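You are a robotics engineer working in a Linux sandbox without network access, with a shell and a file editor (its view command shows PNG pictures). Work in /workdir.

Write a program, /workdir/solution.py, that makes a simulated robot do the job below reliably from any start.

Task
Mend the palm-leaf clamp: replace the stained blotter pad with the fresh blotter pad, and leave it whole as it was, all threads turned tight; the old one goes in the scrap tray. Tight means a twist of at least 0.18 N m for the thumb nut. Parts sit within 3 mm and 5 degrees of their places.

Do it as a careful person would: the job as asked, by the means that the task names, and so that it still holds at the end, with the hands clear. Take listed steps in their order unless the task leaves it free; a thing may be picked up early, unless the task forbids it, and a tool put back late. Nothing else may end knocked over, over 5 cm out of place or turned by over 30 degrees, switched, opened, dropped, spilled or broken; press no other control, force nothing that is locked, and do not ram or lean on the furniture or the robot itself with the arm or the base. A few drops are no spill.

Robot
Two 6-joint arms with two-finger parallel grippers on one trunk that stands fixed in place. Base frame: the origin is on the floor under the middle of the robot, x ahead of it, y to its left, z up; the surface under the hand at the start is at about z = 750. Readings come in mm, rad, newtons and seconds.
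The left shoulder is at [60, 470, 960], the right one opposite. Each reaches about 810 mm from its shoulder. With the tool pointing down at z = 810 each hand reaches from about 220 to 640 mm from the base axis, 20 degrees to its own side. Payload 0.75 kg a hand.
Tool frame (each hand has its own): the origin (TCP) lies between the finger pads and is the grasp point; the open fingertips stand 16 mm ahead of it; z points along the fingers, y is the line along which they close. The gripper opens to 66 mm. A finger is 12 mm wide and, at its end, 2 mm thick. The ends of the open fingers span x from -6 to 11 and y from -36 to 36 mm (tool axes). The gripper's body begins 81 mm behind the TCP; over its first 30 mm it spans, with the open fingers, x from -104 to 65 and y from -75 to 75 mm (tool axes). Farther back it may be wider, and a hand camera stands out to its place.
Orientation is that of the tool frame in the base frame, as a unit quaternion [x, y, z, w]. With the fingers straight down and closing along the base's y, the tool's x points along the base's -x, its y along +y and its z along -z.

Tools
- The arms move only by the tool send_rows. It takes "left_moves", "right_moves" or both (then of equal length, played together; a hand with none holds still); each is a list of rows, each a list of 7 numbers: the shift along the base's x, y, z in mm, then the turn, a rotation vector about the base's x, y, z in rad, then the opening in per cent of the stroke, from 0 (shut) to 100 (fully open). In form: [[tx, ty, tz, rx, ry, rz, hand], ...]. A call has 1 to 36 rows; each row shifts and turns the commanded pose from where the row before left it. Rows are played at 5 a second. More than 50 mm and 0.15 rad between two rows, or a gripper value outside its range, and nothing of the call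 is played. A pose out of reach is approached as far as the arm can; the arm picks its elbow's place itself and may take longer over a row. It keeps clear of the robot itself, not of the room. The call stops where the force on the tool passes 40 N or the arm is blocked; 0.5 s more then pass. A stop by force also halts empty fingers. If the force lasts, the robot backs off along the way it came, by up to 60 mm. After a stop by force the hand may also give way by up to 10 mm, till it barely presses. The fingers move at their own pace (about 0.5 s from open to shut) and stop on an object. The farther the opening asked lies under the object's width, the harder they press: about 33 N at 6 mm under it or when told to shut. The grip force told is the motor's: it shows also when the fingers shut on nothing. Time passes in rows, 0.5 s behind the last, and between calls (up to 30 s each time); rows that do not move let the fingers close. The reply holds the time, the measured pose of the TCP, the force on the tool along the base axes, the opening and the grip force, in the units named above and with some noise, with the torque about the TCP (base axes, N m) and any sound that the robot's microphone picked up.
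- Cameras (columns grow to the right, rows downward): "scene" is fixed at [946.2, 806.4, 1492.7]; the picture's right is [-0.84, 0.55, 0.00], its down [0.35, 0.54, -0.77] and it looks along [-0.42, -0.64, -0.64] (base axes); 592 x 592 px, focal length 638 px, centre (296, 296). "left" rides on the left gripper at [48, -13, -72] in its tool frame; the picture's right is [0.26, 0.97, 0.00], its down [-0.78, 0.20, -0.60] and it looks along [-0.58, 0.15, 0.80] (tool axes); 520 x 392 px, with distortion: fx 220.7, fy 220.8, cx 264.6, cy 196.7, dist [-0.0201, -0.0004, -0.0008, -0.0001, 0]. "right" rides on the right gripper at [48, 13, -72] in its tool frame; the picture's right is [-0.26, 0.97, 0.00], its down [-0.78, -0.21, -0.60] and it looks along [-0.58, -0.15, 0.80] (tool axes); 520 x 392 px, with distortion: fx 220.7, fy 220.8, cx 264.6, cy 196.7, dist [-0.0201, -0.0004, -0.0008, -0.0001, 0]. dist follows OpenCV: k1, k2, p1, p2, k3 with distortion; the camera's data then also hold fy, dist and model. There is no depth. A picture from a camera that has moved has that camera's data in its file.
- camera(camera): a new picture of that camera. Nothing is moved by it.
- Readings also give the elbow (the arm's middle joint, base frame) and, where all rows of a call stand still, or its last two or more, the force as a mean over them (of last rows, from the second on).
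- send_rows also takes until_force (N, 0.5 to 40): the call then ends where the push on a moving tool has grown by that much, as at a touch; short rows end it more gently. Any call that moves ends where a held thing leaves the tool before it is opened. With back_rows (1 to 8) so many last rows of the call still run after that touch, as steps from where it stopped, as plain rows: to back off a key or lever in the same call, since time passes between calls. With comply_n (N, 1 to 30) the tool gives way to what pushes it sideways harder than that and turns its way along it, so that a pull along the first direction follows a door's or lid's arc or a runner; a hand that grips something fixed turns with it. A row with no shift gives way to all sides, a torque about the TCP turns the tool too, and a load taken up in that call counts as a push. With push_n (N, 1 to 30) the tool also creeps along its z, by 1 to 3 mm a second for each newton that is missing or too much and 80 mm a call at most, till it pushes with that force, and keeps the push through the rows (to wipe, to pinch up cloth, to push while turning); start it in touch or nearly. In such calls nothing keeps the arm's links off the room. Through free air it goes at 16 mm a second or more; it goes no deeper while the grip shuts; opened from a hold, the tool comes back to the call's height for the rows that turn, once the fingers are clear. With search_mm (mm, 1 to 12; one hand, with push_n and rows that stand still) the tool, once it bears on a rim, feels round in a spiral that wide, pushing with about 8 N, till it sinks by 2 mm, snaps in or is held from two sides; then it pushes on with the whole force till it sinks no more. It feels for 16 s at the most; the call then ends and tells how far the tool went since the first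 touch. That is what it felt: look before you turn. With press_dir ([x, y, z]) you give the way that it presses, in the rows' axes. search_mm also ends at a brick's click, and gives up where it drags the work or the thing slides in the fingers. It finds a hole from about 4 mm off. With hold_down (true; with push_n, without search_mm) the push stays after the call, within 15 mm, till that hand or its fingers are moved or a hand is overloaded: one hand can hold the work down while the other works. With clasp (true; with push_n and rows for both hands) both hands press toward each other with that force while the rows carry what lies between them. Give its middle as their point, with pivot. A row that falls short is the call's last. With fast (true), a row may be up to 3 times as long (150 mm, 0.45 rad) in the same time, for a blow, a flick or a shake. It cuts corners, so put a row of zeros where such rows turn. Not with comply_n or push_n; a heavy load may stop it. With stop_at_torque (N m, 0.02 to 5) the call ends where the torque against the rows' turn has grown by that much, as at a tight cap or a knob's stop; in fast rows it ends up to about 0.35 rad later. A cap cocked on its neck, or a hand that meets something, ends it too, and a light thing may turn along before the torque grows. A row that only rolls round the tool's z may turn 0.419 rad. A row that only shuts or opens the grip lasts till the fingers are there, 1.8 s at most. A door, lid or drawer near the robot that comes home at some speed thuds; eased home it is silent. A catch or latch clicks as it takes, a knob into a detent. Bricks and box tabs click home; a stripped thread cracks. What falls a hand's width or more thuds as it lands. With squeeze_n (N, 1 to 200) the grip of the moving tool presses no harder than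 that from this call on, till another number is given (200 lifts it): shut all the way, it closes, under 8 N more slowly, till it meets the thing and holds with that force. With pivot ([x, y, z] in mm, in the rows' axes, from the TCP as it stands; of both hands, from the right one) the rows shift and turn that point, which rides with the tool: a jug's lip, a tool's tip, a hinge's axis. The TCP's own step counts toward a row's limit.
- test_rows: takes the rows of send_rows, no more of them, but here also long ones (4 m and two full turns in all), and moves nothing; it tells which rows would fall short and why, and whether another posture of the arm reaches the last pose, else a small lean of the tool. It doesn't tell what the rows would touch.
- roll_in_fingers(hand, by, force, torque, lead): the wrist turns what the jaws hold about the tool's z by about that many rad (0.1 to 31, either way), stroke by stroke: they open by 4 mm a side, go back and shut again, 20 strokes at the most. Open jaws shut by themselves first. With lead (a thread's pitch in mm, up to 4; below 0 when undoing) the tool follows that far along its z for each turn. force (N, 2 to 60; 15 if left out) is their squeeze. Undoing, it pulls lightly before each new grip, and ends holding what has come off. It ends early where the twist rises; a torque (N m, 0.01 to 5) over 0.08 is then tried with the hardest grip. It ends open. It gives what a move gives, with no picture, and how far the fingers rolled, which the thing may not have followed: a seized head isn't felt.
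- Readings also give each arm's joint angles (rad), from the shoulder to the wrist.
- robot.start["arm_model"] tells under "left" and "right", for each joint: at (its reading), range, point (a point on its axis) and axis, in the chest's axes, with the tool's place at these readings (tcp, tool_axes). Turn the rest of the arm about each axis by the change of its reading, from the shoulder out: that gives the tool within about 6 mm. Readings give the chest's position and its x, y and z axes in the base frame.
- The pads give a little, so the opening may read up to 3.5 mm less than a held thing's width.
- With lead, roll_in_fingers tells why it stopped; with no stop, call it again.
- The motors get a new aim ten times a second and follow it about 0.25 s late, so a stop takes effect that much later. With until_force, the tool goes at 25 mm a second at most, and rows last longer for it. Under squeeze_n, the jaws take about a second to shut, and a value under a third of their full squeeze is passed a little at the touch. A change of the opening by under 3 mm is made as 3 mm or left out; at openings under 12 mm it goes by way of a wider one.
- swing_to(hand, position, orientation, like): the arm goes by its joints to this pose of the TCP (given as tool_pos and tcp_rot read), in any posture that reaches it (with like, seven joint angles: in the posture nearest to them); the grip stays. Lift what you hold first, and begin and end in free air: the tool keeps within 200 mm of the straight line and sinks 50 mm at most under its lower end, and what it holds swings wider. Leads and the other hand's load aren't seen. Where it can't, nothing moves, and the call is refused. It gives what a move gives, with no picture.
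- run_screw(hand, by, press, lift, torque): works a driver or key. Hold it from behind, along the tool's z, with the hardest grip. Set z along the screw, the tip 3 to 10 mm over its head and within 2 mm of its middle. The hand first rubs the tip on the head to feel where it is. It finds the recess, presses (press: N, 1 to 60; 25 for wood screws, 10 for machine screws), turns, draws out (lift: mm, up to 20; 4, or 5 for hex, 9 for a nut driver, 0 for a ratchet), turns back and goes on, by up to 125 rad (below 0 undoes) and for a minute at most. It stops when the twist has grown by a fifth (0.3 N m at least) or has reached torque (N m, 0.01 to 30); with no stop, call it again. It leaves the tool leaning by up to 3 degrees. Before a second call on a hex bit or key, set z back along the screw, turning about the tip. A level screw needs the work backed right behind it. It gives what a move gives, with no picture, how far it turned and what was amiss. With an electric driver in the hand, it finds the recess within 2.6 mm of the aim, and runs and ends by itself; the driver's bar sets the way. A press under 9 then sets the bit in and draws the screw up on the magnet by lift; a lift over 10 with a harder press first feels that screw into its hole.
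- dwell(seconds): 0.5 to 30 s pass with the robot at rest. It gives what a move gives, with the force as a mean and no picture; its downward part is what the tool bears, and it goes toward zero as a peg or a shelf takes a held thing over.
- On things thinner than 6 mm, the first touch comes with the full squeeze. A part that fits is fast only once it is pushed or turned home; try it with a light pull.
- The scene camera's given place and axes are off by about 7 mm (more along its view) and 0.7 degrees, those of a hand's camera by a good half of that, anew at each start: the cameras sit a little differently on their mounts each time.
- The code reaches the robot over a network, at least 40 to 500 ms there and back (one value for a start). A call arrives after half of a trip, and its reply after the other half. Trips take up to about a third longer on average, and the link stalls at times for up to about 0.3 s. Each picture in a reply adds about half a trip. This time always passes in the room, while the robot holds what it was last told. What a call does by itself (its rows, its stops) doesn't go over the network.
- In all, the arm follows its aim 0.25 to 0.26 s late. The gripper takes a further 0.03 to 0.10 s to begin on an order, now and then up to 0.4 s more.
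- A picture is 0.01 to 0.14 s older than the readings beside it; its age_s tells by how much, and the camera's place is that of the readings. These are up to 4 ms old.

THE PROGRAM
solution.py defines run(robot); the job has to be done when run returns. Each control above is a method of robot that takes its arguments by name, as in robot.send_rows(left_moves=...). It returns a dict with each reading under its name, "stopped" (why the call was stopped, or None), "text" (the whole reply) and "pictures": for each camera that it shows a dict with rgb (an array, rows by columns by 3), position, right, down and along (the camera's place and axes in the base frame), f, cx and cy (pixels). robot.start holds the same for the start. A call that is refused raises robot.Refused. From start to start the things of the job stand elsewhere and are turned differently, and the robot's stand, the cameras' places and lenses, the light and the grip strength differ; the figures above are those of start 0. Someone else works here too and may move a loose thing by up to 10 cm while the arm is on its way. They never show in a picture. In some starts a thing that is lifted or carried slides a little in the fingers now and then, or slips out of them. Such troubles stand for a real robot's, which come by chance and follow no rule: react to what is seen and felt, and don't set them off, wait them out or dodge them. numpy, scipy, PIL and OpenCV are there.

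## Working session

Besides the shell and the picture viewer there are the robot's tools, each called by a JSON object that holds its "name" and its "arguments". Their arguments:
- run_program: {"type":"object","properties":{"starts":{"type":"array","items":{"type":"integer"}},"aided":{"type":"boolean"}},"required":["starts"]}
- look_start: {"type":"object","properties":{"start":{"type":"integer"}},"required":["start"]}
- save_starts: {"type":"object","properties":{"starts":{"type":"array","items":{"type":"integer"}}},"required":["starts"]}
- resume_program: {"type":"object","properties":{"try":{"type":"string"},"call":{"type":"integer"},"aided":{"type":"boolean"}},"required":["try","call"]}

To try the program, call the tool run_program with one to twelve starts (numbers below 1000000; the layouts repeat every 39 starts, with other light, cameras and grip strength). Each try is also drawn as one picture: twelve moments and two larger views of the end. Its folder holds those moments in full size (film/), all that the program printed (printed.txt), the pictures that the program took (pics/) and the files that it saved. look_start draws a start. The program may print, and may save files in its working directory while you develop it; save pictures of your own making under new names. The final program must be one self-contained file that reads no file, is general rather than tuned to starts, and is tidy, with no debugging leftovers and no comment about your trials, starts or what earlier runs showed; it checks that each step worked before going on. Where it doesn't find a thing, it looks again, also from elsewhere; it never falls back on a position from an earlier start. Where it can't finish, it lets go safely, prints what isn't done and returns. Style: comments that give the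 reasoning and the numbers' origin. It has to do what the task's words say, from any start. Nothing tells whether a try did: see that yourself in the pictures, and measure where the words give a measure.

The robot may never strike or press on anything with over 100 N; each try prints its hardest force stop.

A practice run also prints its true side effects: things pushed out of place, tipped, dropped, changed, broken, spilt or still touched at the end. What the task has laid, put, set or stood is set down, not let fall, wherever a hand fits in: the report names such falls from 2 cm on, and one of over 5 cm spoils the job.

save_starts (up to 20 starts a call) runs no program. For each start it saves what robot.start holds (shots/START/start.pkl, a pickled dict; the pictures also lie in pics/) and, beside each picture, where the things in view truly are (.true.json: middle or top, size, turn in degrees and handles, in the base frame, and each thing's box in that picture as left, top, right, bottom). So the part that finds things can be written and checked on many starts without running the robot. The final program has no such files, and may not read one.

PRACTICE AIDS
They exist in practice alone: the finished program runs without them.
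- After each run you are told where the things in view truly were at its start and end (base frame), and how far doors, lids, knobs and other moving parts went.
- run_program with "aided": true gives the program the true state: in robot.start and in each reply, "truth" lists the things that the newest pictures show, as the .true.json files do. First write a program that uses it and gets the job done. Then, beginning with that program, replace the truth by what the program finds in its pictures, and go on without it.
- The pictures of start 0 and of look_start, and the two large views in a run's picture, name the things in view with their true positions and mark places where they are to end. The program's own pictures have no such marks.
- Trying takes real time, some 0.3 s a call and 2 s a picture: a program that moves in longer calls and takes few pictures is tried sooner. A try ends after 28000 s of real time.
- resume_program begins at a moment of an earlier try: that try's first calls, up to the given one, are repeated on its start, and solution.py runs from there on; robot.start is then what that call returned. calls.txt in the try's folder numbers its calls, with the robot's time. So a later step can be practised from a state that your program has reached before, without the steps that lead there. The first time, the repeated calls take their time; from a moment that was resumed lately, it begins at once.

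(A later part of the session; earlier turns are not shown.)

```bash
cd /workdir && grep -n "" runs/025_start14/dbg.txt | sed -n '/#28[0-9] /,/#315 /p' | cut -c1-250 | head -60
```

```text
249:     #280 move l [451.  78. 903.] miss [ 0.7  1.1 -1.3] [ 0.   0.3 -0. ] F [-9.9, 10.7, -1.6] r 571
250:  #281 see l clamp   [(184, 0.92, 0)] OK [449.6  60.6 750. ] 89.3 true [460.0, 65.0, 797.0] -90.0 0 err [ 0.52  0.01 -0.15  0.24  1.89  1.01] 0.5s
251:     #282 down l [450.  81. 858.] miss [-0.8 -0.7  0.1] [-0.1 -0.  -0.2] F [2.9, -1.3, 1.1] r 559
252:     #283 down l [450.  81. 858.] miss [0.7 0.2 0.9] [-0.1 -0.2 -0.1] F [4.1, -4.7, 2.1] r 559
253:  #284 see l clamp   [(139, 0.95, 0)] OK [449.8  60.4 750. ] 89.2 true [460.0, 65.0, 797.0] -90.0 0 err [ 0.52  0.03 -0.15  0.25  1.89  1.  ] 0.1s
254:     #285 down l [450.  80. 844.] miss [-0.4  0.3 -2.8] [0.2 0.1 0.1] F [6.6, -6.6, 0.1] r 557
255:     #286 grip board gap 53.2 force 32.8 moved [-0.2  0.2  0. ]
256:     #287 move* l [449.  81. 879.] miss [-0.6  1.5 -4.8] [0.7 0.5 0.3] F [2.5, -2.5, -6.4] r 564
257:  #288 hold board [(108, 0.92, 0)] OK gap 53.2 moved [-0.8  0.   0.5] [-0.  -0.2 -0. ] at [448.5  61.3 861.8] tilt [ 0.4 -0.9] true [458.0, 66.0, 861.0] -90.0 1
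258:#288 t=525.7 set_down ['left']
259:   STOP 289 stopped in row 5 (left hand): the held thing left the tool; the commanded pose is now the measured one
260:     #289 move l [285. 251. 797.] miss [  78.  -170.2   83.8] [ 0.5  0.4 -0.5] F [2.4, -1.1, 0.5] r 316
261:!!! #289 Trying again: the left arm was stopped (stopped in row 5 (left hand): the held thing left the tool; the commanded pose is now the measured one).
262:#289 t=528.7 recover []
263:#289 t=528.7 empty_hands []
264:     #292 move l [363.  81. 941.] miss [ 1.9 -2.9 10.9] [-1.2 -0.6  0.1] F [1.1, -2.6, -3.6] r 527
265:#292 t=533.2 find_again ['board']
266:  #293 see l board  askew [(171, 1.0, 0)] OK [382.2  61.5 750. ] 91.9 true [392.0, 64.0, 758.0] -87.0 0 err [ 0.52  0.03 -0.16  0.25  1.89  1.  ] 0.6s
267:   TRUTH [('blotter pad', [459.0, 65.0, 770.0], -90.0, 0), ('dark leaf bundle', [459.0, 65.0, 781.0], -90.0, 0), ('fresh blotter pad', [547.0, -206.0, 755.0], -93.0, 0), ('pale leaf bundle', [460.0, 65.0, 804.0], -90.0, 0), ('blotter pad', [461.0
268:#293 t=533.2 take_plate ['left', 'board']
269:     #294 move l [365.  78. 961.] miss [ 2.2 -3.  10.3] [-0.9 -0.7 -0.1] F [0.0, -0.7, -4.3] r 534
270:     #296 move l [382.  81. 832.] miss [1.7 1.  2.1] [ 0.1 -0.2  0.3] F [0.3, 0.0, 3.2] r 509
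271:  #297 see l board  askew [(129, 0.99, 0)] OK [382.5  60.5 750.4] 91.9 true [392.0, 64.0, 758.0] -87.0 0 err [ 0.52  0.03 -0.15  0.25  1.89  1.  ] 0.1s
272:     #298 down l [382.  81. 787.] miss [ -9.3 -10.7   7.1] [-0.8 -0.1 -1.6] F [-8.0, 3.9, 6.4] r 506
273:     #299 down l [382.  81. 787.] miss [ -9.5 -10.7   5. ] [-0.5 -0.3 -1.5] F [-8.4, 3.6, 8.4] r 506
274:     #300 down l [382.  81. 787.] miss [-9.1 -9.   5.1] [-0.3 -0.1 -1.1] F [-7.0, -1.0, 14.8] r 506
275:!!! #300 Trying again: something is in the way of the left hand.
276:#300 t=547.6 recover []
277:#300 t=547.6 empty_hands []
278:     #303 move l [373.  71. 853.] miss [ 5.   6.3 -7.4] [0.6 0.4 1.1] F [0.9, -0.7, -4.7] r 513
279:#303 t=551.9 take_plate ['left', 'board']
280:     #304 move l [382.  81. 832.] miss [ 5.9  7.1 -3.6] [0.3 0.1 1.2] F [1.2, -1.5, 4.5] r 510
281:  #305 see l board  askew [(131, 0.99, 0)] OK [382.7  60.2 750. ] 91.9 true [392.0, 64.0, 758.0] -87.0 0 err [ 0.52  0.03 -0.15  0.25  1.89  1.  ] 0.1s
282:   STOP 306 stopped in row 4 (left hand): the force on the tool passed its limit at 42 N (the readings are from after the stop); the commanded pose is now the measured one
283:     #306 down l [382.  80. 787.] miss [ 4.7  2.6 37.8] [ 0.  -0.9  3. ] F [-1.3, 0.4, 6.2] r 506
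284:!!! #306 Trying again: the left arm was stopped (stopped in row 4 (left hand): the force on the tool passed its limit at 42 N (the readings are from after the stop); the commanded pose is now the measured one).
285:#306 t=556.0 recover []
286:#306 t=556.0 empty_hands []
287:     #309 move l [386.  83. 885.] miss [9.5 2.9 6.5] [-0.8 -0.8  0.2] F [1.5, -1.3, -5.0] r 519
288:#309 t=560.4 take_plate ['left', 'board']
289:     #310 move l [396.  86. 902.] miss [9.8 3.  6.3] [-0.7 -0.6  0.1] F [1.5, -1.5, -5.1] r 523
290:     #312 move l [382.  80. 832.] miss [ 5.2  5.5 -2.3] [0.5 0.1 1.1] F [0.0, -1.7, 6.5] r 510
291:  #313 see l board  askew [(130, 0.98, 0)] OK [382.2  60.2 750.2] 91.9 true [392.0, 64.0, 758.0] -87.0 0 err [ 0.52  0.03 -0.15  0.25  1.89  1.  ] 0.1s
292:   STOP 314 stopped in row 3 (left hand): the force on the tool passed its limit at 48 N (the readings are from after the stop); the commanded pose is now the measured one
293:     #314 down l [382.  80. 787.] miss [ 5.1  3.5 37.7] [ 0.4 -0.8  3.3] F [-1.8, 0.6, 6.4] r 506
294:!!! #314 Trying again: the left arm was stopped (stopped in row 3 (left hand): the force on the tool passed its limit at 48 N (the readings are from after the stop); the commanded pose is now the measured one).
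295:#314 t=565.9 recover []
296:#314 t=565.9 empty_hands []
297:     #317 move l [386.  84. 885.] miss [8.3 1.9 5.3] [-0.8 -0.6 -0. ] F [0.9, -1.3, -5.3] r 520
298:#317 t=570.3 take_plate ['left', 'board']
299:     #318 move l [395.  86. 901.] miss [8.5 1.2 5. ] [-0.6 -0.8 -0. ] F [0.9, -1.1, -3.2] r 524
300:     #320 move l [382.  80. 832.] miss [ 4.3  5.4 -3.3] [0.5 0.1 1.1] F [0.5, -1.4, 3.2] r 510
301:  #321 see l board  askew [(131, 0.99, 0)] OK [382.4  60.3 750. ] 91.9 true [392.0, 64.0, 758.0] -87.0 0 err [ 0.52  0.03 -0.15  0.25  1.89  1.  ] 0.1s
302:   STOP 322 stopped in row 4 (left hand): the force on the tool passed its limit at 44 N (the readings are from after the stop); the commanded pose is now the measured one
303:     #322 down l [382.  80. 787.] miss [ 4.9  2.  37. ] [ 0.2 -1.3  3. ] F [-2.4, -0.3, 5.9] r 506
304:!!! #322 Trying again: the left arm was stopped (stopped in row 4 (left hand): the force on the tool passed its limit at 44 N (the readings are from after the stop); the commanded pose is now the measured one).
305:#322 t=576.2 recover []
306:#322 t=576.2 empty_hands []
307:     #325 move l [386.  82. 884.] miss [ 7.6 -0.2  6.8] [-0.9 -1.1 -0.1] F [1.0, -1.2, -5.9] r 519
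308:#325 t=580.5 take_plate ['left', 'board']
```

```bash
cd /workdir && grep -n "" runs/025_start30/dbg.txt | sed -n '/STEP put the top pad on/,/#445 /p' | cut -c1-250 | head -100
```

```text
379:=== #386 t=612.6 STEP put the top pad on
380:#386 t=612.6 sight_posts ['left']
381:     #387 move l [396. 183. 899.] miss [-0.1 -0.8  0.2] [-0.1 -0.  -0.1] F [8.7, -8.2, -2.0] r 463
382:  #388 see l clamp   [(180, 0.98, 0)] OK [395.4 163.  750. ] 89.5 true [406.0, 166.0, 797.0] -90.0 0 err [ 0.35  0.18 -0.35  0.37  2.08  0.3 ] 0.1s
383:     posts [-0.6  -0.9  -0.09] [396.3 162.3] 89.43
384:     #389 move l [396. 182. 869.] miss [ 0.5 -0.2  0.4] [-0.2 -0.2  0.1] F [0.4, -1.0, 3.8] r 455
385:  #390 see l clamp   [(181, 0.98, 0)] OK [395.9 163.  750. ] 89.6 true [406.0, 166.0, 797.0] -90.0 0 err [ 0.35  0.15 -0.34  0.4   2.11  0.31] 0.1s
386:     posts [-0.7  -1.   -0.09] [396.9 162.3] 89.49
387:#390 t=616.3 take_plate ['left', 'top pad']
388:     #391 move l [236. 280. 842.] miss [1.  0.6 0.3] [-0.1  0.1 -0.2] F [1.1, -0.4, 4.7] r 271
389:  #392 see l top pad   [(129, 1.0, 0)] OK [233.4 260.5 766. ] 90.4 true [242.0, 264.0, 771.0] -90.0 0 err [ 0.35  0.15 -0.37  0.41  2.08  0.31] 0.1s
390:     #393 down l [233. 280. 797.] miss [-0.2 -0.   0.9] [-0.2 -0.  -0.1] F [0.7, -0.5, 0.4] r 259
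391:  #394 see l top pad   [(129, 1.0, 0)] OK [234.1 260.1 766. ] 90.4 true [242.0, 264.0, 771.0] -90.0 0 err [ 0.35  0.11 -0.34  0.4   2.05  0.3 ] 0.1s
392:     #395 down l [234. 280. 787.] miss [-0.4 -0.2 -0.3] [0.1 0.1 0.3] F [0.8, -1.8, -1.0] r 259
393:     #396 grip top pad gap 49.1 force 33.3 moved [ 0.5 -0.4 -0. ]
394:     #397 move* l [234. 279. 802.] miss [ 2.2 -1.4  0.7] [ 0.2 -0.2 -0. ] F [-0.1, 0.3, -7.6] r 261
395:  #398 hold top pad [(118, 1.0, 0)] OK gap 49.1 moved [-0.7 -0.  -0.1] [0.1 0.1 0.2] at [236.6 258.1 787.2] tilt [-0.1 -0.1] true [243.0, 262.0, 787.0] -90.0 0
396:#398 t=629.5 put_on_posts ['left', 'top pad']
397:     #399 move l [397. 182. 878.] miss [ 0.7  1.4 -1.5] [ 0.1  0.1 -0.3] F [-7.2, 4.2, -0.7] r 458
398:  #400 hold top pad [(118, 1.0, 0)] OK gap 49.1 moved [0.  0.  0.1] [ 0. -0.  0.] at [397.4 163.8 861.5] tilt [ 0.1 -0.2] true [406.0, 168.0, 861.0] -91.0 0
399:     #401 down l [397. 182. 868.] miss [ 1.6 -0.2  0.1] [ 0.2 -0.2 -0.1] F [3.4, -2.7, 0.0] r 455
400:     #402 down l [397. 182. 868.] miss [-0.8  1.7 -0.1] [ 0.2  0.2 -0.2] F [-1.1, 0.3, -0.2] r 455
401:     #403 down l [397. 182. 868.] miss [-0.5 -0.6 -0.1] [-0.1 -0.1  0.1] F [3.2, -2.7, 0.3] r 455
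402:     #404 down* l [397. 182. 857.] miss [ 0.1 -0.3  0.2] [0.  0.1 0.1] F [0.1, -0.6, 0.2] r 453
403:  #405 hold top pad [(118, 1.0, 0)] OK gap 49.1 moved [ 0. -0. -0.] [ 0. -0. -0.] at [397.  162.  842.2] tilt [ 0.1 -0.1] true [406.0, 167.0, 842.0] -91.0 0
404:     #406 move* l [397. 182. 843.] miss [ 0.5 -0.7 -0.6] [0.2 0.2 0.1] F [0.1, 0.0, 2.1] r 450
405:  #407 hold top pad [(114, 0.97, 0)] OK gap 49.1 moved [0.1 0.  0.1] [-0.1 -0.   0. ] at [397.4 161.7 826.7] tilt [ 0.  -0.2] true [406.0, 166.0, 827.0] -91.0 0
406:     #408 move* l [397. 182. 829.] miss [ 0.7 -1.2  1.7] [-0.2  0.2 -0.2] F [1.0, -0.8, 10.9] r 448
407:  #409 hold top pad [(113, 0.96, 0)] OK gap 49.1 moved [ 0.1 -0.  -0. ] [-0.1 -0.1 -0. ] at [397.5 161.2 815.7] tilt [0.1 0.1] true [406.0, 166.0, 816.0] -91.0 0
408:     #412 move l [398. 181. 876.] miss [ 0.2  0.5 -1.2] [ 0.1 -0.1 -0. ] F [0.7, -1.5, -5.7] r 459
409:  #413 see l clamp   [(165, 0.94, 0)] OK [396.6 161.7 750. ] 89.4 true [406.0, 166.0, 797.0] -90.0 0 err [ 0.35  0.18 -0.34  0.37  2.08  0.31] 0.4s
410:=== #413 t=652.3 STEP put the board on
411:#413 t=652.3 sight_posts ['left']
412:     #414 move l [397. 182. 901.] miss [-1.4  1.8 -2.8] [ 0.3  0.2 -0.2] F [3.8, -3.4, -4.6] r 465
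413:  #415 see l clamp   [(167, 0.94, 0)] OK [396.1 161.7 750. ] 89.3 true [406.0, 166.0, 797.0] -90.0 0 err [ 0.35  0.2  -0.32  0.38  2.06  0.31] 0.4s
414:     posts [ 0.7  -0.25  0.22] [396.3 162.4] 89.55
415:     #416 move l [396. 182. 871.] miss [ 0.5 -0.5  1.2] [-0.1 -0.2  0.1] F [1.2, -1.3, 3.9] r 456
416:  #417 see l clamp   [(169, 0.95, 0)] OK [396.8 161.5 750. ] 89.4 true [406.0, 166.0, 797.0] -90.0 0 err [ 0.35  0.16 -0.33  0.36  2.04  0.32] 0.2s
417:     posts [ 0.7  -0.3   0.09] [397.1 162.2] 89.46
418:#417 t=656.4 take_plate ['left', 'board']
419:     #418 move l [236. 280. 832.] miss [ 0.9 -0.8  1.4] [-0.3  0.1 -0.1] F [0.9, -0.6, 3.9] r 268
420:  #419 see l board   [(130, 1.0, 1)] OK [232.7 260.6 750. ] 90.1 true [240.0, 265.0, 758.0] -90.0 0 err [ 0.35  0.15 -0.48  0.34  2.06  0.33] 0.1s
421:     #420 down l [233. 281. 787.] miss [ 1.4 -0.3  2.5] [-0.1  0.   0.2] F [-0.7, 1.5, -0.4] r 257
422:     #421 down l [233. 281. 787.] miss [0.6 0.4 2.7] [ 0.1 -0.1 -0.1] F [-1.2, 2.3, -0.8] r 257
423:     #422 down l [233. 281. 787.] miss [0.6 0.3 2.9] [ 0.2 -0.2 -0.3] F [-1.9, 1.3, -1.9] r 257
424:     #423 down l [233. 281. 787.] miss [ 0.9 -1.9  1.9] [-0.3  0.  -0.5] F [-1.5, -0.2, -2.1] r 257
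425:     #424 down l [233. 281. 787.] miss [ 1.3 -0.5  2.2] [-0.  -0.2  0. ] F [-1.4, 2.5, -0.7] r 257
426:  #425 see l board   [(128, 1.0, 1)] OK [233.2 261.1 750. ] 90.1 true [240.0, 265.0, 758.0] -90.0 0 err [ 0.35  0.03 -0.41  0.31  2.04  0.31] 0.1s
427:     #426 down l [233. 281. 787.] miss [0.9 0.4 2.5] [ 0.1 -0.3 -0. ] F [-1.3, 1.2, -0.5] r 257
428:     #427 down l [233. 281. 787.] miss [ 0.7 -0.7  1.2] [-0.1  0.  -0.2] F [0.7, -1.2, 0.3] r 257
429:  #428 see l board   [(128, 0.99, 0)] OK [233.1 261.  750. ] 90.1 true [240.0, 265.0, 758.0] -90.0 0 err [ 0.35  0.04 -0.41  0.3   2.05  0.32] 0.1s
430:     #429 down l [233. 281. 773.] miss [ 1.1  0.1 16.4] [-0.1 -0.5 -0.2] F [0.8, -2.4, 3.5] r 256
431:     #430 down l [233. 281. 773.] miss [-1.1  1.7 23.5] [0.3 0.3 0.3] F [1.0, -0.5, 4.1] r 256
432:     #431 down l [233. 281. 773.] miss [-4.3  4.2 31.7] [1.1 0.8 0.1] F [0.2, -0.6, 4.5] r 256
433:     #432 down l [233. 281. 773.] miss [-6.6  5.4 36.6] [1.2 1.5 0.1] F [2.1, -0.3, 0.6] r 256
434:     #433 down l [233. 281. 773.] miss [-7.6  7.4 38.7] [ 1.5  1.3 -0. ] F [-2.1, 3.1, -0.9] r 256
435:!!! #433 Trying again: the fingers don't come to rest beside the board.
436:#433 t=695.5 recover []
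437:#433 t=695.5 empty_hands []
438:     #436 move l [226. 288. 872.] miss [-3.1  1.5 37. ] [ 1.   1.3 -0.1] F [0.2, -1.1, -5.7] r 276
439:#436 t=699.4 sight_posts ['left']
440:     #437 move l [397. 182. 901.] miss [-3.3  2.7 23.1] [ 1.7  1.6 -0.3] F [-3.3, 1.3, 2.5] r 465
441:  #438 see l clamp   [(171, 0.93, 3)] OK [396.1 161.8 750. ] 89.3 true [406.0, 166.0, 797.0] -90.0 0 err [ 0.36  0.17 -0.3   0.28  2.01  0.34] 0.5s
442:     posts [ 0.6  -0.05 -0.04] [396.2 162.4] 89.25
443:     #439 move l [396. 182. 871.] miss [-4.9  3.  24. ] [ 1.6  2.  -0. ] F [1.1, -0.5, 4.0] r 456
444:  #440 see l clamp   [(173, 0.95, 0)] OK [396.7 161.5 750. ] 89.3 true [406.0, 166.0, 797.0] -90.0 0 err [ 0.37  0.18 -0.31  0.3   1.97  0.31] 0.1s
445:     posts [ 0.6   0.05 -0.13] [396.6 162.1] 89.17
446:#440 t=705.9 take_plate ['left', 'board']
447:     #441 move l [233. 281. 832.] miss [-6.2  8.  32. ] [ 1.9  2.1 -0. ] F [-0.3, -0.3, 3.6] r 266
448:  #442 see l board   [(138, 1.0, 0)] OK [232.5 260.8 750. ] 90.0 true [240.0, 265.0, 758.0] -90.0 0 err [ 0.37  0.19 -0.47  0.28  2.    0.34] 0.1s
449:     #443 down l [233. 281. 787.] miss [-10.   10.9  32.4] [1.9 2.  0.1] F [-0.7, 1.6, 0.5] r 257
450:     #444 down l [233. 281. 787.] miss [-9.9 11.5 31.3] [2.  1.9 0.1] F [-2.4, 2.9, -0.3] r 257
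451:     #445 down l [233. 281. 787.] miss [-9.1 10.6 30.7] [2.  1.8 0.1] F [-3.1, 3.4, 1.7] r 257
```

```bash
cd /workdir
grep -n "" runs/025_start30/dbg.txt | sed -n '/#468 /,$p' | cut -c1-200 | grep -v "down l \[233" | head -50
```

```text
474:  #468 see l board   [(137, 0.99, 0)] OK [233.3 260.8 750. ] 90.1 true [240.0, 265.0, 758.0] -90.0 0 err [ 0.39  0.1  -0.46  0.19  2.01  0.5 ] 0.1s
475:     #469 move l [233. 281. 832.] miss [-6.3  8.6 24.2] [ 3.5  3.1 -0.4] F [-0.1, 0.3, -1.1] r 266
476:  #470 see l board   [(138, 1.0, 0)] OK [233.  260.9 750. ] 90.1 true [240.0, 265.0, 758.0] -90.0 0 err [ 0.39  0.1  -0.47  0.18  2.02  0.52] 0.1s
477:!!! #470 Trying again: the hand doesn't come to rest over the board.
478:#470 t=766.0 recover []
479:#470 t=766.0 empty_hands []
480:     #473 move l [227. 289. 916.] miss [ 3.7 -4.  22. ] [ 2.7  3.1 -0.5] F [0.7, -0.4, -5.3] r 304
481:#473 t=770.0 sight_posts ['left']
482:     #474 move l [397. 182. 901.] miss [-0.  -3.5 -5.7] [ 2.7  3.2 -0.9] F [0.1, -0.1, 2.6] r 465
483:  #475 see l clamp   [(176, 0.95, 0)] OK [397.7 161.1 750. ] 89.4 true [406.0, 166.0, 797.0] -90.0 0 err [ 0.39  0.23 -0.5   0.18  1.99  0.52] 0.2s
484:     posts [0.5  0.05 0.48] [397.6 161.6] 89.92
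485:     #476 move l [398. 182. 871.] miss [-4.4 -0.2 -4.6] [ 2.5  2.8 -0.8] F [1.6, -1.1, 3.1] r 457
486:  #477 see l clamp   [(180, 0.97, 0)] OK [397.6 160.9 750. ] 89.4 true [406.0, 166.0, 797.0] -90.0 0 err [ 0.39  0.25 -0.51  0.2   1.97  0.51] 0.1s
487:     posts [ 0.6  -0.2   0.18] [397.9 161.5] 89.61
488:#477 t=775.4 take_plate ['left', 'board']
489:     #478 move l [233. 281. 832.] miss [-8.1 10.9 29.1] [ 2.8  2.7 -0.4] F [0.6, -0.5, 4.4] r 266
490:  #479 see l board   [(140, 1.0, 0)] OK [233.2 260.7 750. ] 90.1 true [240.0, 265.0, 758.0] -90.0 0 err [ 0.39  0.26 -0.58  0.19  1.98  0.52] 0.1s
496:  #485 see l board   [(138, 1.0, 0)] OK [234.  260.5 750. ] 90.1 true [240.0, 265.0, 758.0] -90.0 0 err [ 0.39  0.19 -0.59  0.16  1.98  0.55] 0.1s
497:     #486 move l [234. 280. 832.] miss [-5.4  7.7 25.8] [ 2.9  2.8 -0.2] F [-3.8, 3.5, 0.2] r 267
498:  #487 see l board   [(138, 1.0, 0)] OK [233.9 260.4 750. ] 90.1 true [240.0, 265.0, 758.0] -90.0 0 err [ 0.4   0.2  -0.59  0.15  1.99  0.56] 0.1s
499:     #488 down l [234. 280. 787.] miss [-11.3  15.   32.1] [ 2.9  2.4 -0.1] F [-0.9, 1.2, -1.4] r 258
500:     #489 down l [234. 280. 787.] miss [-11.2  13.5  31.7] [ 2.9  2.4 -0.1] F [-2.4, 3.0, -0.6] r 258
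501:     #490 down l [234. 280. 787.] miss [-10.8  13.3  32.2] [ 2.8  2.2 -0.4] F [-1.6, 1.2, 0.5] r 258
502:     #491 down l [234. 280. 787.] miss [-11.   14.3  32. ] [ 2.8  2.5 -0.1] F [-2.0, 2.5, 0.2] r 258
503:     #492 down l [234. 280. 787.] miss [-10.6  12.8  31.9] [ 2.7  2.3 -0.1] F [0.8, -0.6, 1.0] r 258
504:  #493 see l board   [(138, 1.0, 0)] OK [234.2 260.2 750. ] 90.1 true [240.0, 265.0, 758.0] -90.0 0 err [ 0.4   0.17 -0.59  0.13  1.99  0.57] 0.1s
505:     #494 move l [234. 280. 832.] miss [-5.6  6.5 24.1] [ 3.   2.8 -0.2] F [-3.1, 3.7, 1.2] r 267
506:  #495 see l board   [(137, 1.0, 0)] OK [233.5 260.4 750. ] 90.1 true [240.0, 265.0, 758.0] -90.0 0 err [ 0.4   0.18 -0.57  0.12  1.99  0.58] 0.1s
507:     #496 down l [234. 280. 787.] miss [-12.   12.9  32. ] [ 2.8  2.5 -0.1] F [0.0, -0.6, 2.4] r 258
508:     #497 down l [234. 280. 787.] miss [-11.4  14.9  33.9] [ 3.1  2.7 -0.4] F [1.9, -1.9, 3.3] r 258
509:     #498 down l [234. 280. 787.] miss [-12.7  16.1  34.5] [ 3.6  3.2 -0.7] F [2.2, -1.3, 1.6] r 258
510:     #499 down l [234. 280. 787.] miss [-12.9  18.1  35.5] [ 3.9  3.4 -0.5] F [0.1, 1.1, 0.3] r 258
511:     #500 down l [234. 280. 787.] miss [-12.9  17.6  36.6] [ 3.8  3.1 -0.5] F [-2.7, 2.1, 1.2] r 258
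512:  #501 see l board   [(141, 1.0, 0)] OK [234.3 260.8 750. ] 90.1 true [240.0, 265.0, 758.0] -90.0 0 err [ 0.4   0.16 -0.57  0.11  1.98  0.58] 0.1s
513:     #502 move l [234. 281. 832.] miss [-8.2  8.8 28.2] [ 3.9  3.9 -0.5] F [-3.6, 2.1, -0.4] r 267
514:  #503 see l board   [(140, 1.0, 0)] OK [233.7 260.8 750. ] 90.1 true [240.0, 265.0, 758.0] -90.0 0 err [ 0.4   0.17 -0.55  0.1   1.98  0.6 ] 0.1s
515:!!! #503 Trying again: the hand doesn't come to rest over the board.
516:#503 t=823.3 recover []
517:#503 t=823.3 empty_hands []
518:     #506 move l [226. 289. 920.] miss [  8.3 -12.2  20.1] [ 3.2  4.1 -0.8] F [1.1, -0.6, -6.0] r 308
519:#506 t=827.3 sight_posts ['left']
520:     #507 move l [398. 181. 901.] miss [ -1.6 -12.8 -22.3] [ 2.9  4.2 -1.3] F [0.0, -1.0, 3.0] r 466
521:  #508 see l clamp   [(174, 0.98, 0)] OK [398.1 160.8 750. ] 89.5 true [406.0, 166.0, 797.0] -90.0 0 err [ 0.41  0.3  -0.59  0.13  1.94  0.59] 0.1s
522:     posts [0.5  0.2  0.53] [397.9 161.3] 89.99
523:     #509 move l [398. 181. 871.] miss [ -7.2  -6.7 -22.5] [ 2.9  4.1 -1.4] F [2.7, -2.8, 1.1] r 458
524:  #510 see l clamp   [(177, 0.98, 0)] OK [398.4 160.7 750. ] 89.5 true [406.0, 166.0, 797.0] -90.0 0 err [ 0.4   0.3  -0.6   0.15  1.93  0.58] 0.1s
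525:     posts [ 0.7  -0.25  0.04] [398.6 161.4] 89.52
526:#510 t=832.6 take_plate ['left', 'board']
527:     #511 move l [234. 281. 832.] miss [-7.8 11.2 31.4] [ 3.6  3.2 -1.1] F [-0.8, -0.2, 2.9] r 266
528:  #512 see l board   [(140, 1.0, 0)] OK [234.2 260.2 750. ] 90.1 true [240.0, 265.0, 758.0] -90.0 0 err [ 0.41  0.3  -0.67  0.14  1.95  0.59] 0.1s
```

```bash
cd /workdir && for s in 2 11; do grep -B7 -A12 "STOP" runs/025_start$s/dbg.txt | cut -c1-230; echo; done; grep -h SOUND runs/025_*/dbg.txt | head
```

```text
     #618 move l [396. 123. 825.] miss [ 0.6 -0.1  0.8] [ 0.  -0.4 -0.2] F [1.2, -2.3, 3.6] r 444
  #619 see l right nut   [(60, 0.93, 0)] OK [395.3 117.3 751.6] -2.3 true [400.0, 123.0, 758.0] -155.0 0 err [ 1.34 -0.06 -0.19 -0.93  0.25 -0.51] 0.0s
     #620 down l [395. 121. 781.] miss [ 1.  -0.2  0.4] [-0.1 -0.1  0.2] F [0.4, -0.4, -0.7] r 442
  #621 see l right nut   [(60, 1.0, 0)] OK [395.7 117.2 751.2] -2.3 true [400.0, 123.0, 758.0] -155.0 0 err [ 1.34 -0.06 -0.18 -0.93  0.25 -0.52] 0.0s
     #622 down l [396. 120. 774.] miss [ 0.2 -0.1  0.3] [-0.1 -0.2 -0.1] F [-2.5, 1.1, 0.3] r 442
  #623 see l right nut   [(60, 1.0, 0)] OK [395.8 117.  751.2] -2.3 true [400.0, 123.0, 758.0] -155.0 0 err [ 1.34 -0.05 -0.17 -0.94  0.25 -0.52] 0.0s
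     #624 grip right nut gap 25.3 force 27.6 moved [-0.1 -0.1 -0. ]
   STOP 625 stopped in row 6 (left hand): the held thing left the tool; the commanded pose is now the measured one
     #625 move* l [396. 120. 805.] miss [-0.7  0.4 -3.8] [ 0.2  0.4 -0.3] F [-2.6, 1.5, 0.2] r 444
!!! #625 Trying again: the left arm was stopped (stopped in row 6 (left hand): the held thing left the tool; the commanded pose is now the measured one).
#625 t=1044.4 recover []
#625 t=1044.4 empty_hands []
     #628 move l [395. 121. 861.] miss [ 4.1 -2.5  7.5] [-0.6 -1.1  0. ] F [2.0, 0.0, -5.1] r 453
#628 t=1048.6 find_again ['right nut']
  #629 see l right nut  askew [(60, 0.75, 0)] OK [394.3 118.4 752.5] -2.6 true [400.0, 124.0, 758.0] -157.0 0 err [ 1.34 -0.05 -0.17 -0.94  0.25 -0.53] 0.1s
   TRUTH [('blotter pad', [510.0, 115.0, 770.0], -90.0, 0), ('dark leaf bundle', [510.0, 115.0, 781.0], -90.0, 0), ('fresh blotter pad', [510.0, 114.0, 793.0], -90.0, 0), ('pale leaf bundle', [510.0, 114.0, 804.0], -90.0, 0), ('bl
#629 t=1048.6 start_thread ['left', 'right nut']
#629 t=1048.6 sight_posts ['left']
     #630 move l [399. 118. 911.] miss [ 3.8 -2.4  8.3] [-0.5 -0.9  0.2] F [0.3, -1.0, -4.1] r 466
     #632 move l [501.  44. 901.] miss [-0.5  0.8 -0.1] [-0.1  0.1 -0.2] F [-11.8, 13.2, -1.2] r 588

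     #462 down l [343. 281. 797.] miss [ 0.9 -0.3  0.2] [-0.1 -0.2  0.2] F [4.2, -2.8, -1.7] r 342
  #463 see l top pad   [(125, 0.98, 1)] OK [343.9 260.1 766. ] 90.2 true [342.0, 263.0, 771.0] -89.0 0 err [ 1.42  0.    0.02 -1.76 -1.5   0.74] 0.1s
     #464 down l [344. 280. 787.] miss [ 0.2 -0.2  0.6] [-0.1 -0.1 -0.2] F [4.1, -2.3, 0.5] r 342
     #465 grip top pad gap 49.0 force 32.3 moved [-0.3 -0.1 -0. ]
     #466 move* l [344. 280. 804.] miss [-1.1 -0.2  0.6] [-0.1 -0.  -0.3] F [0.5, -0.7, -7.2] r 343
  #467 hold top pad [(116, 1.0, 0)] OK gap 49.0 moved [-1.2  0.   0.2] [ 0.3  0.  -0.1] at [342.6 258.8 788.4] tilt [0.3 0.1] true [341.0, 263.0, 789.0] -89.0 0
#467 t=783.9 put_on_posts ['left', 'top pad']
   STOP 468 stopped in row 5 (left hand): the held thing left the tool; the commanded pose is now the measured one
     #468 move l [510. 181. 879.] miss [-168.6    6.2  -75.3] [0.1 0.2 0.3] F [1.1, -0.9, -0.4] r 546
!!! #468 Trying again: the left arm was stopped (stopped in row 5 (left hand): the held thing left the tool; the commanded pose is now the measured one).
#468 t=786.3 recover []
#468 t=786.3 empty_hands []
     #471 move l [341. 187. 864.] miss [ 3.8 -1.7  6.3] [-0.5 -0.9 -0.1] F [1.2, -0.9, -5.7] r 411
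#471 t=790.2 find_again ['top pad']
  #472 see l top pad  askew [(86, 0.96, 1)] OK [340.6 233.8 767.6] 90.4 true [340.0, 235.0, 771.0] -89.0 0 err [ 1.44  0.15 -0.11 -1.76 -1.4   0.77] 0.6s
   TRUTH [('blotter pad', [509.0, 165.0, 770.0], -90.0, 0), ('dark leaf bundle', [509.0, 165.0, 781.0], -90.0, 0), ('fresh blotter pad', [510.0, 166.0, 793.0], -90.0, 0), ('pale leaf bundle', [509.0, 167.0, 804.0], -90.0, 0), ('bl
#472 t=790.2 sight_posts ['left']
     #473 move l [345. 186. 909.] miss [ 3.2 -2.3  6.5] [-0.7 -0.8 -0.3] F [1.5, -0.5, -4.8] r 424
     #475 move l [510. 180. 899.] miss [-0.8  0.5 -0.7] [0.3 0.2 0.2] F [-11.2, 6.4, -1.2] r 552
  #476 see l clamp   [(181, 0.98, 0)] OK [507.6 160.8 750. ] 89.3 true [510.0, 166.0, 797.0] -90.0 0 err [ 1.44  0.17 -0.11 -1.74 -1.39  0.77] 0.1s
```

```bash
cd /workdir && grep -n "" runs/025_start30/dbg.txt | sed -n '/#53[0-9] /,$p' | cut -c1-200 | grep -v "down l \[23\|see l board\|move l \[23" | head -40; grep -E "see l clamp" runs/025_start30/dbg.txt | sed -E 's/.*#([0-9]+).*true (\[[^]]*\] [-0-9.]+).*/\1 \2/' | uniq -f1
```

```text
553:!!! #536 Trying again: the hand doesn't come to rest over the board.
554:#536 t=882.3 recover []
555:#536 t=882.3 empty_hands []
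556:     #539 move l [225. 287. 921.] miss [ 11.5 -21.6  13. ] [ 2.9  4.6 -1. ] F [0.5, -0.1, -5.5] r 310
557:#539 t=886.2 sight_posts ['left']
558:     #540 move l [399. 181. 901.] miss [ -4.2 -24.6 -44.7] [ 1.9  5.  -1.8] F [1.5, -1.6, 1.6] r 466
559:  #541 see l clamp   [(167, 0.99, 0)] OK [398.4 160.2 750. ] 89.5 true [406.0, 166.0, 797.0] -90.0 0 err [ 0.41  0.35 -0.71  0.12  1.97  0.63] 0.1s
560:     posts [ 0.81 -1.3  -0.79] [399.7 161. ] 88.69
561:     #542 move l [400. 181. 901.] miss [ -0.9 -25.3 -43.9] [ 1.8  4.6 -1.9] F [9.6, -7.6, -3.1] r 468
562:  #543 see l clamp   [(165, 1.0, 0)] OK [398.4 160.3 750. ] 89.5 true [406.0, 166.0, 797.0] -90.0 0 err [ 0.4   0.35 -0.7   0.13  1.99  0.63] 0.1s
563:     posts [ 0.81 -1.3  -0.88] [399.7 161.1] 88.61
564:#543 t=891.3 take_plate ['left', 'board']
591:!!! #569 Trying again: the hand doesn't come to rest over the board.
592:#569 t=941.5 recover []
593:#569 t=941.5 empty_hands []
594:     #572 move l [226. 284. 919.] miss [ 13.7 -30.6   6.5] [ 1.9  4.2 -0.4] F [-2.3, 2.8, -2.0] r 311
595:#572 t=945.6 sight_posts ['left']
596:     #573 move l [400. 181. 901.] miss [ -8.2 -32.6 -68.6] [ 1.5  5.6 -1.4] F [3.9, -2.1, 2.1] r 468
597:  #574 see l clamp   [(117, 0.91, 0)] OK [397.3 160.4 750. ] 89.9 true [406.0, 166.0, 797.0] -90.0 0 err [ 0.42  0.35 -0.75  0.08  1.99  0.68] 0.4s
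598:     posts [ 0.   -0.55  0.48] [397.9 160.4] 90.36
599:     #575 move l [398. 180. 901.] miss [ -4.3 -33.3 -67.3] [ 1.4  5.6 -1.7] F [9.4, -8.6, -3.3] r 466
600:  #576 see l clamp   [(111, 0.9, 0)] OK [397.2 162.2 750. ] 89.9 true [406.0, 166.0, 797.0] -90.0 0 err [ 0.43  0.36 -0.75  0.09  1.98  0.68] 0.4s
601:     posts [ 0.   -0.4   0.35] [397.6 162.2] 90.22
602:     #577 move l [397. 182. 901.] miss [ -2.2 -29.6 -66.1] [ 1.6  5.4 -1.5] F [8.8, -8.2, -2.8] r 465
603:  #578 see l clamp   [(148, 0.99, 0)] OK [397.4 162.2 750. ] 89.9 true [406.0, 166.0, 797.0] -91.0 0 err [ 0.42  0.37 -0.75  0.11  1.99  0.68] 0.1s
604:     posts [ 0.   -0.4   0.35] [397.8 162.2] 90.22
605:#578 t=954.0 take_plate ['left', 'board']
632:!!! #604 Trying again: the hand doesn't come to rest over the board.
633:!!! #604 Giving up: 6 tries weren't enough.  Not done: put the board on; screw the left nut tight; screw the right nut tight; look the clamp over.
634:#604 t=1003.5 give_up []
635:#604 t=1003.5 empty_hands []
636:     #607 move l [224. 287. 921.] miss [ 15.  -34.1   2. ] [ 2.9  5.4 -0.9] F [-4.4, 3.4, -1.0] r 314
638:END 1010.6 31.539937403
6 [410.0, 165.0, 797.0] -90.0
218 [406.0, 166.0, 797.0] -91.0
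324 [406.0, 166.0, 797.0] -90.0
578 [406.0, 166.0, 797.0] -91.0
```

```bash
cd /workdir && for s in 2 11 16; do echo "== $s"; grep -E "STEP|see . (clamp|left nut|right nut)" runs/025_start$s/dbg.txt | sed -E 's/^ *#([0-9]+) see . ([a-z]+( nut)?).*true \[([0-9.]+), ([-0-9.]+), ([0-9.]+)\].*/\1 \2 \4 \5/' | grep -v "^[0-9]* \(left\|right\) nut [23]" | uniq -f1 | cut -c1-80 | tr '\n' ';' ; echo; done; grep -n "" runs/025_start16/dbg.txt | sed -n '/#33[5-9] /,/#400 /p' | cut -c1-220 | grep -v "down\|move" | head -40
```

```text
== 2
=== #0 t=None STEP find the clamp, the tray and the fresh pad;6 clamp 510.0 115.0;=== #27 t=45.5 STEP take the left nut off;31 left nut 510.0 180.0;=== #118 t=185.0 STEP take the right nut off;120 right nut 510.0 50.0;253 right nut 510.0 49.0;277 right nut 400.0 123.0;=== #277 t=480.1 STEP take the board off;279 clamp 510.0 115.0;=== #293 t=508.5 STEP take the top pad off;295 clamp 510.0 115.0;=== #310 t=541.6 STEP take the pale bundle off;312 clamp 510.0 115.0;=== #327 t=574.8 STEP put the stained pad into the scrap tray;329 clamp 510.0 115.0;=== #368 t=656.8 STEP put the fresh pad on;387 clamp 510.0 115.0;=== #416 t=739.0 STEP put the pale bundle on;418 clamp 510.0 115.0;=== #443 t=777.6 STEP put the top pad on;445 clamp 510.0 115.0;=== #468 t=814.0 STEP put the board on;470 clamp 510.0 115.0;=== #507 t=868.5 STEP screw the left nut tight;509 clamp 510.0 115.0;535 left nut 509.0 180.0;=== #611 t=1018.8 STEP screw the right nut tight;613 clamp 509.0 115.0;619 right nut 400.0 123.0;629 right nut 400.0 124.0;633 clamp 509.0 115.0;637 right nut 400.0 124.0;655 right nut 506.0 50.0;693 right nut 506.0 51.0;729 right nut 505.0 51.0;784 right nut 505.0 52.0;=== #786 t=1320.6 STEP look the clamp over;788 clamp 506.0 117.0;
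== 11
=== #0 t=None STEP find the clamp, the tray and the fresh pad;6 clamp 510.0 165.0;=== #27 t=43.5 STEP take the left nut off;30 left nut 510.0 230.0;96 left nut 510.0 231.0;=== #110 t=165.7 STEP take the right nut off;112 right nut 510.0 100.0;188 right nut 510.0 101.0;195 right nut 510.0 100.0;200 right nut 510.0 101.0;221 right nut 510.0 100.0;228 right nut 510.0 101.0;277 right nut 400.0 152.0;=== #277 t=459.2 STEP take the board off;279 clamp 510.0 166.0;=== #293 t=486.7 STEP take the top pad off;295 clamp 510.0 166.0;=== #310 t=517.6 STEP take the pale bundle off;312 clamp 510.0 166.0;=== #327 t=549.1 STEP put the stained pad into the scrap tray;329 clamp 510.0 166.0;=== #366 t=623.4 STEP put the fresh pad on;387 clamp 510.0 166.0;=== #420 t=716.8 STEP put the pale bundle on;422 clamp 510.0 166.0;=== #453 t=765.9 STEP put the top pad on;455 clamp 510.0 166.0;=== #501 t=828.5 STEP put the board on;503 clamp 510.0 166.0;=== #531 t=875.9 STEP screw the left nut tight;533 clamp 510.0 166.0;559 left nut 508.0 231.0;=== #637 t=1025.8 STEP screw the right nut tight;639 clamp 509.0 166.0;
== 16
=== #0 t=None STEP find the clamp, the tray and the fresh pad;6 clamp 410.0 15.0;=== #27 t=39.9 STEP take the left nut off;31 left nut 410.0 80.0;52 left nut 410.0 81.0;77 left nut 410.0 82.0;92 left nut 409.0 82.0;97 left nut 409.0 83.0;=== #112 t=165.4 STEP take the right nut off;115 right nut 410.0 -47.0;140 right nut 410.0 -48.0;147 right nut 410.0 -47.0;162 right nut 410.0 -48.0;167 right nut 410.0 -47.0;172 right nut 410.0 -48.0;177 right nut 410.0 -47.0;=== #213 t=307.6 STEP take the board off;216 clamp 410.0 17.0;=== #231 t=346.7 STEP take the top pad off;233 clamp 410.0 17.0;=== #249 t=381.4 STEP take the pale bundle off;251 clamp 410.0 18.0;=== #266 t=414.3 STEP put the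 stained pad into the scrap tray;269 clamp 410.0 18.0;=== #316 t=497.9 STEP put the fresh pad on;339 clamp 409.0 17.0;=== #449 t=715.4 STEP put the pale bundle on;451 clamp 409.0 17.0;=== #481 t=766.1 STEP put the top pad on;483 clamp 409.0 17.0;=== #511 t=814.8 STEP put the board on;513 clamp 409.0 17.0;=== #536 t=855.1 STEP screw the left nut tight;538 clamp 409.0 17.0;561 left nut 406.0 82.0;570 left nut 407.0 82.0;=== #643 t=1003.2 STEP screw the right nut tight;646 clamp 407.0 17.0;673 right nut 405.0 -48.0;691 right nut 404.0 -49.0;700 right nut 404.0 -50.0;720 right nut 401.0 -52.0;736 right nut 400.0 -53.0;745 right nut 400.0 -54.0;=== #765 t=1175.3 STEP look the clamp over;767 clamp 402.0 11.0;
337:  #336 see r fresh pad   [(128, 1.0, 1)] OK [253.6 -45.9 750. ] 90.1 true [251.0, -44.0, 755.0] -90.0 0 err [ 2.14  0.86 -1.37 -6.5  -0.14  0.96] 0.1s
338:#336 t=532.2 sight_posts ['left']
341:  #339 see l clamp   [(174, 0.71, 3), (171, 0.69, 3)] FAIL [408.8  15.  750. ] 90.8 true [409.0, 17.0, 797.0] -90.0 0 err [-0.2   0.35 -0.66  0.7  -0.7  -0.07] 0.8s
342:  #340 see l clamp   [(170, 0.69, 3), (168, 0.68, 3)] FAIL [408.8  15.  750. ] 90.8 true [409.0, 17.0, 797.0] -90.0 0 err [-0.2   0.35 -0.66  0.7  -0.7  -0.07] 0.8s
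343:  #341 see l clamp   [(172, 0.69, 0), (141, 0.22, 0), (146, 0.66, 7), (171, 0.69, 3)] FAIL [408.8  15.  750. ] 90.8 true [409.0, 17.0, 797.0] -90.0 0 err [-0.2   0.35 -0.66  0.7  -0.7  -0.07] 1.9s
344:!!! #341 Trying again: the clamp isn't where it was.
345:#341 t=542.1 recover []
346:#341 t=542.1 empty_hands []
348:#344 t=549.7 find_again ['clamp']
349:  #345 see l clamp   [(180, 0.69, 0), (163, 0.69, 4), (179, 0.33, 0), (180, 0.69, 4)] FAIL [408.8  15.  750. ] 90.8 true [409.0, 17.0, 797.0] -90.0 0 err [-0.2   0.35 -0.66  0.7  -0.7  -0.07] 2.1s
350:#345 t=549.7 search ['clamp']
352:  #347 see l clamp   [(400, 0.95, 0)] OK [413.5  17.  750. ] 90.3 true [409.0, 17.0, 797.0] -90.0 0 err [-0.19  0.29 -0.65  0.7  -0.71 -0.05] 0.2s
353:   TRUTH [('blotter pad', [408.0, 17.0, 770.0], -90.0, 0), ('dark leaf bundle', [408.0, 17.0, 781.0], -90.0, 0), ('fresh blotter pad', [251.0, -44.0, 755.0], -90.0, 0), ('pale leaf bundle', [246.0, 231.0, 782.0], -90
354:#347 t=557.0 sight_posts ['left']
356:  #349 see l clamp   [(181, 0.87, 0)] OK [413.3  15.9 750. ] 90.1 true [409.0, 17.0, 797.0] -90.0 0 err [-0.19  0.31 -0.66  0.67 -0.72 -0.04] 0.5s
357:     posts [ 0.1  -1.05 -0.4 ] [414.4  16. ] 89.74
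359:  #351 see l clamp   [(184, 0.89, 0)] OK [413.3  16.1 750. ] 90.2 true [409.0, 17.0, 797.0] -90.0 0 err [-0.2   0.33 -0.65  0.68 -0.7  -0.03] 0.5s
360:     posts [ 0.   -0.95 -0.22] [414.3  16.1] 89.95
361:#351 t=564.6 take_plate ['left', 'fresh pad']
363:  #353 see l fresh pad   [(127, 1.0, 0)] OK [255.8 -45.9 750. ] 89.5 true [251.0, -44.0, 755.0] -90.0 0 err [-0.19  0.39 -0.65  0.7  -0.74 -0.05] 0.1s
365:  #355 see l fresh pad   [(125, 1.0, 0)] OK [255.9 -46.  750. ] 89.5 true [251.0, -44.0, 755.0] -90.0 0 err [-0.19  0.41 -0.67  0.68 -0.75 -0.06] 0.1s
370:#359 t=577.4 put_on_posts ['left', 'fresh pad']
393:  #384 see l clamp   [(66, 0.3, 0), (51, 0.16, 0)] FAIL [414.3  16.1 750. ] 90.0 true [409.0, 17.0, 797.0] -90.0 0 err [-0.2   0.33 -0.65  0.68 -0.7  -0.03] 0.9s
394:!!! #384 Trying again: the fresh pad isn't seen in its place.
395:#384 t=607.1 recover []
396:#384 t=607.1 empty_hands []
398:#387 t=611.8 find_again ['fresh pad']
399:  #388 see l fresh pad  askew [(73, 0.68, 0), (56, 0.43, 0), (45, 0.36, 21), (117, 0.74, 18)] OK [411.8  14.8 846.5] 90.5 true [411.0, 16.0, 839.0] -90.0 0 err [-0.06  0.36 -0.68  0.68 -0.7  -0.02] 1.6s
400:   TRUTH [('blotter pad', [408.0, 17.0, 770.0], -90.0, 0), ('dark leaf bundle', [408.0, 17.0, 781.0], -90.0, 0), ('fresh blotter pad', [411.0, 16.0, 839.0], -90.0, 0), ('pale leaf bundle', [246.0, 231.0, 782.0], -90.
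401:#388 t=611.8 take_plate ['left', 'fresh pad']
403:  #390 see l fresh pad  askew [(112, 0.75, 12)] OK [413.7  14.  836.5] 89.9 true [411.0, 16.0, 839.0] -90.0 0 err [-0.01  0.37 -0.67  0.68 -0.71 -0.03] 0.4s
405:  #392 see l fresh pad  askew [(125, 0.65, 11), (125, 0.77, 5)] OK [414.2  13.7 833.6] 89.7 true [411.0, 16.0, 839.0] -90.0 0 err [-0.02  0.39 -0.68  0.67 -0.71 -0.02] 0.1s
411:  #398 see l fresh pad  askew [(125, 0.77, 11)] OK [413.6  13.1 833.5] 89.6 true [411.0, 16.0, 839.0] -90.0 0 err [ 0.06  0.41 -0.66  0.68 -0.71 -0.02] 0.1s
```

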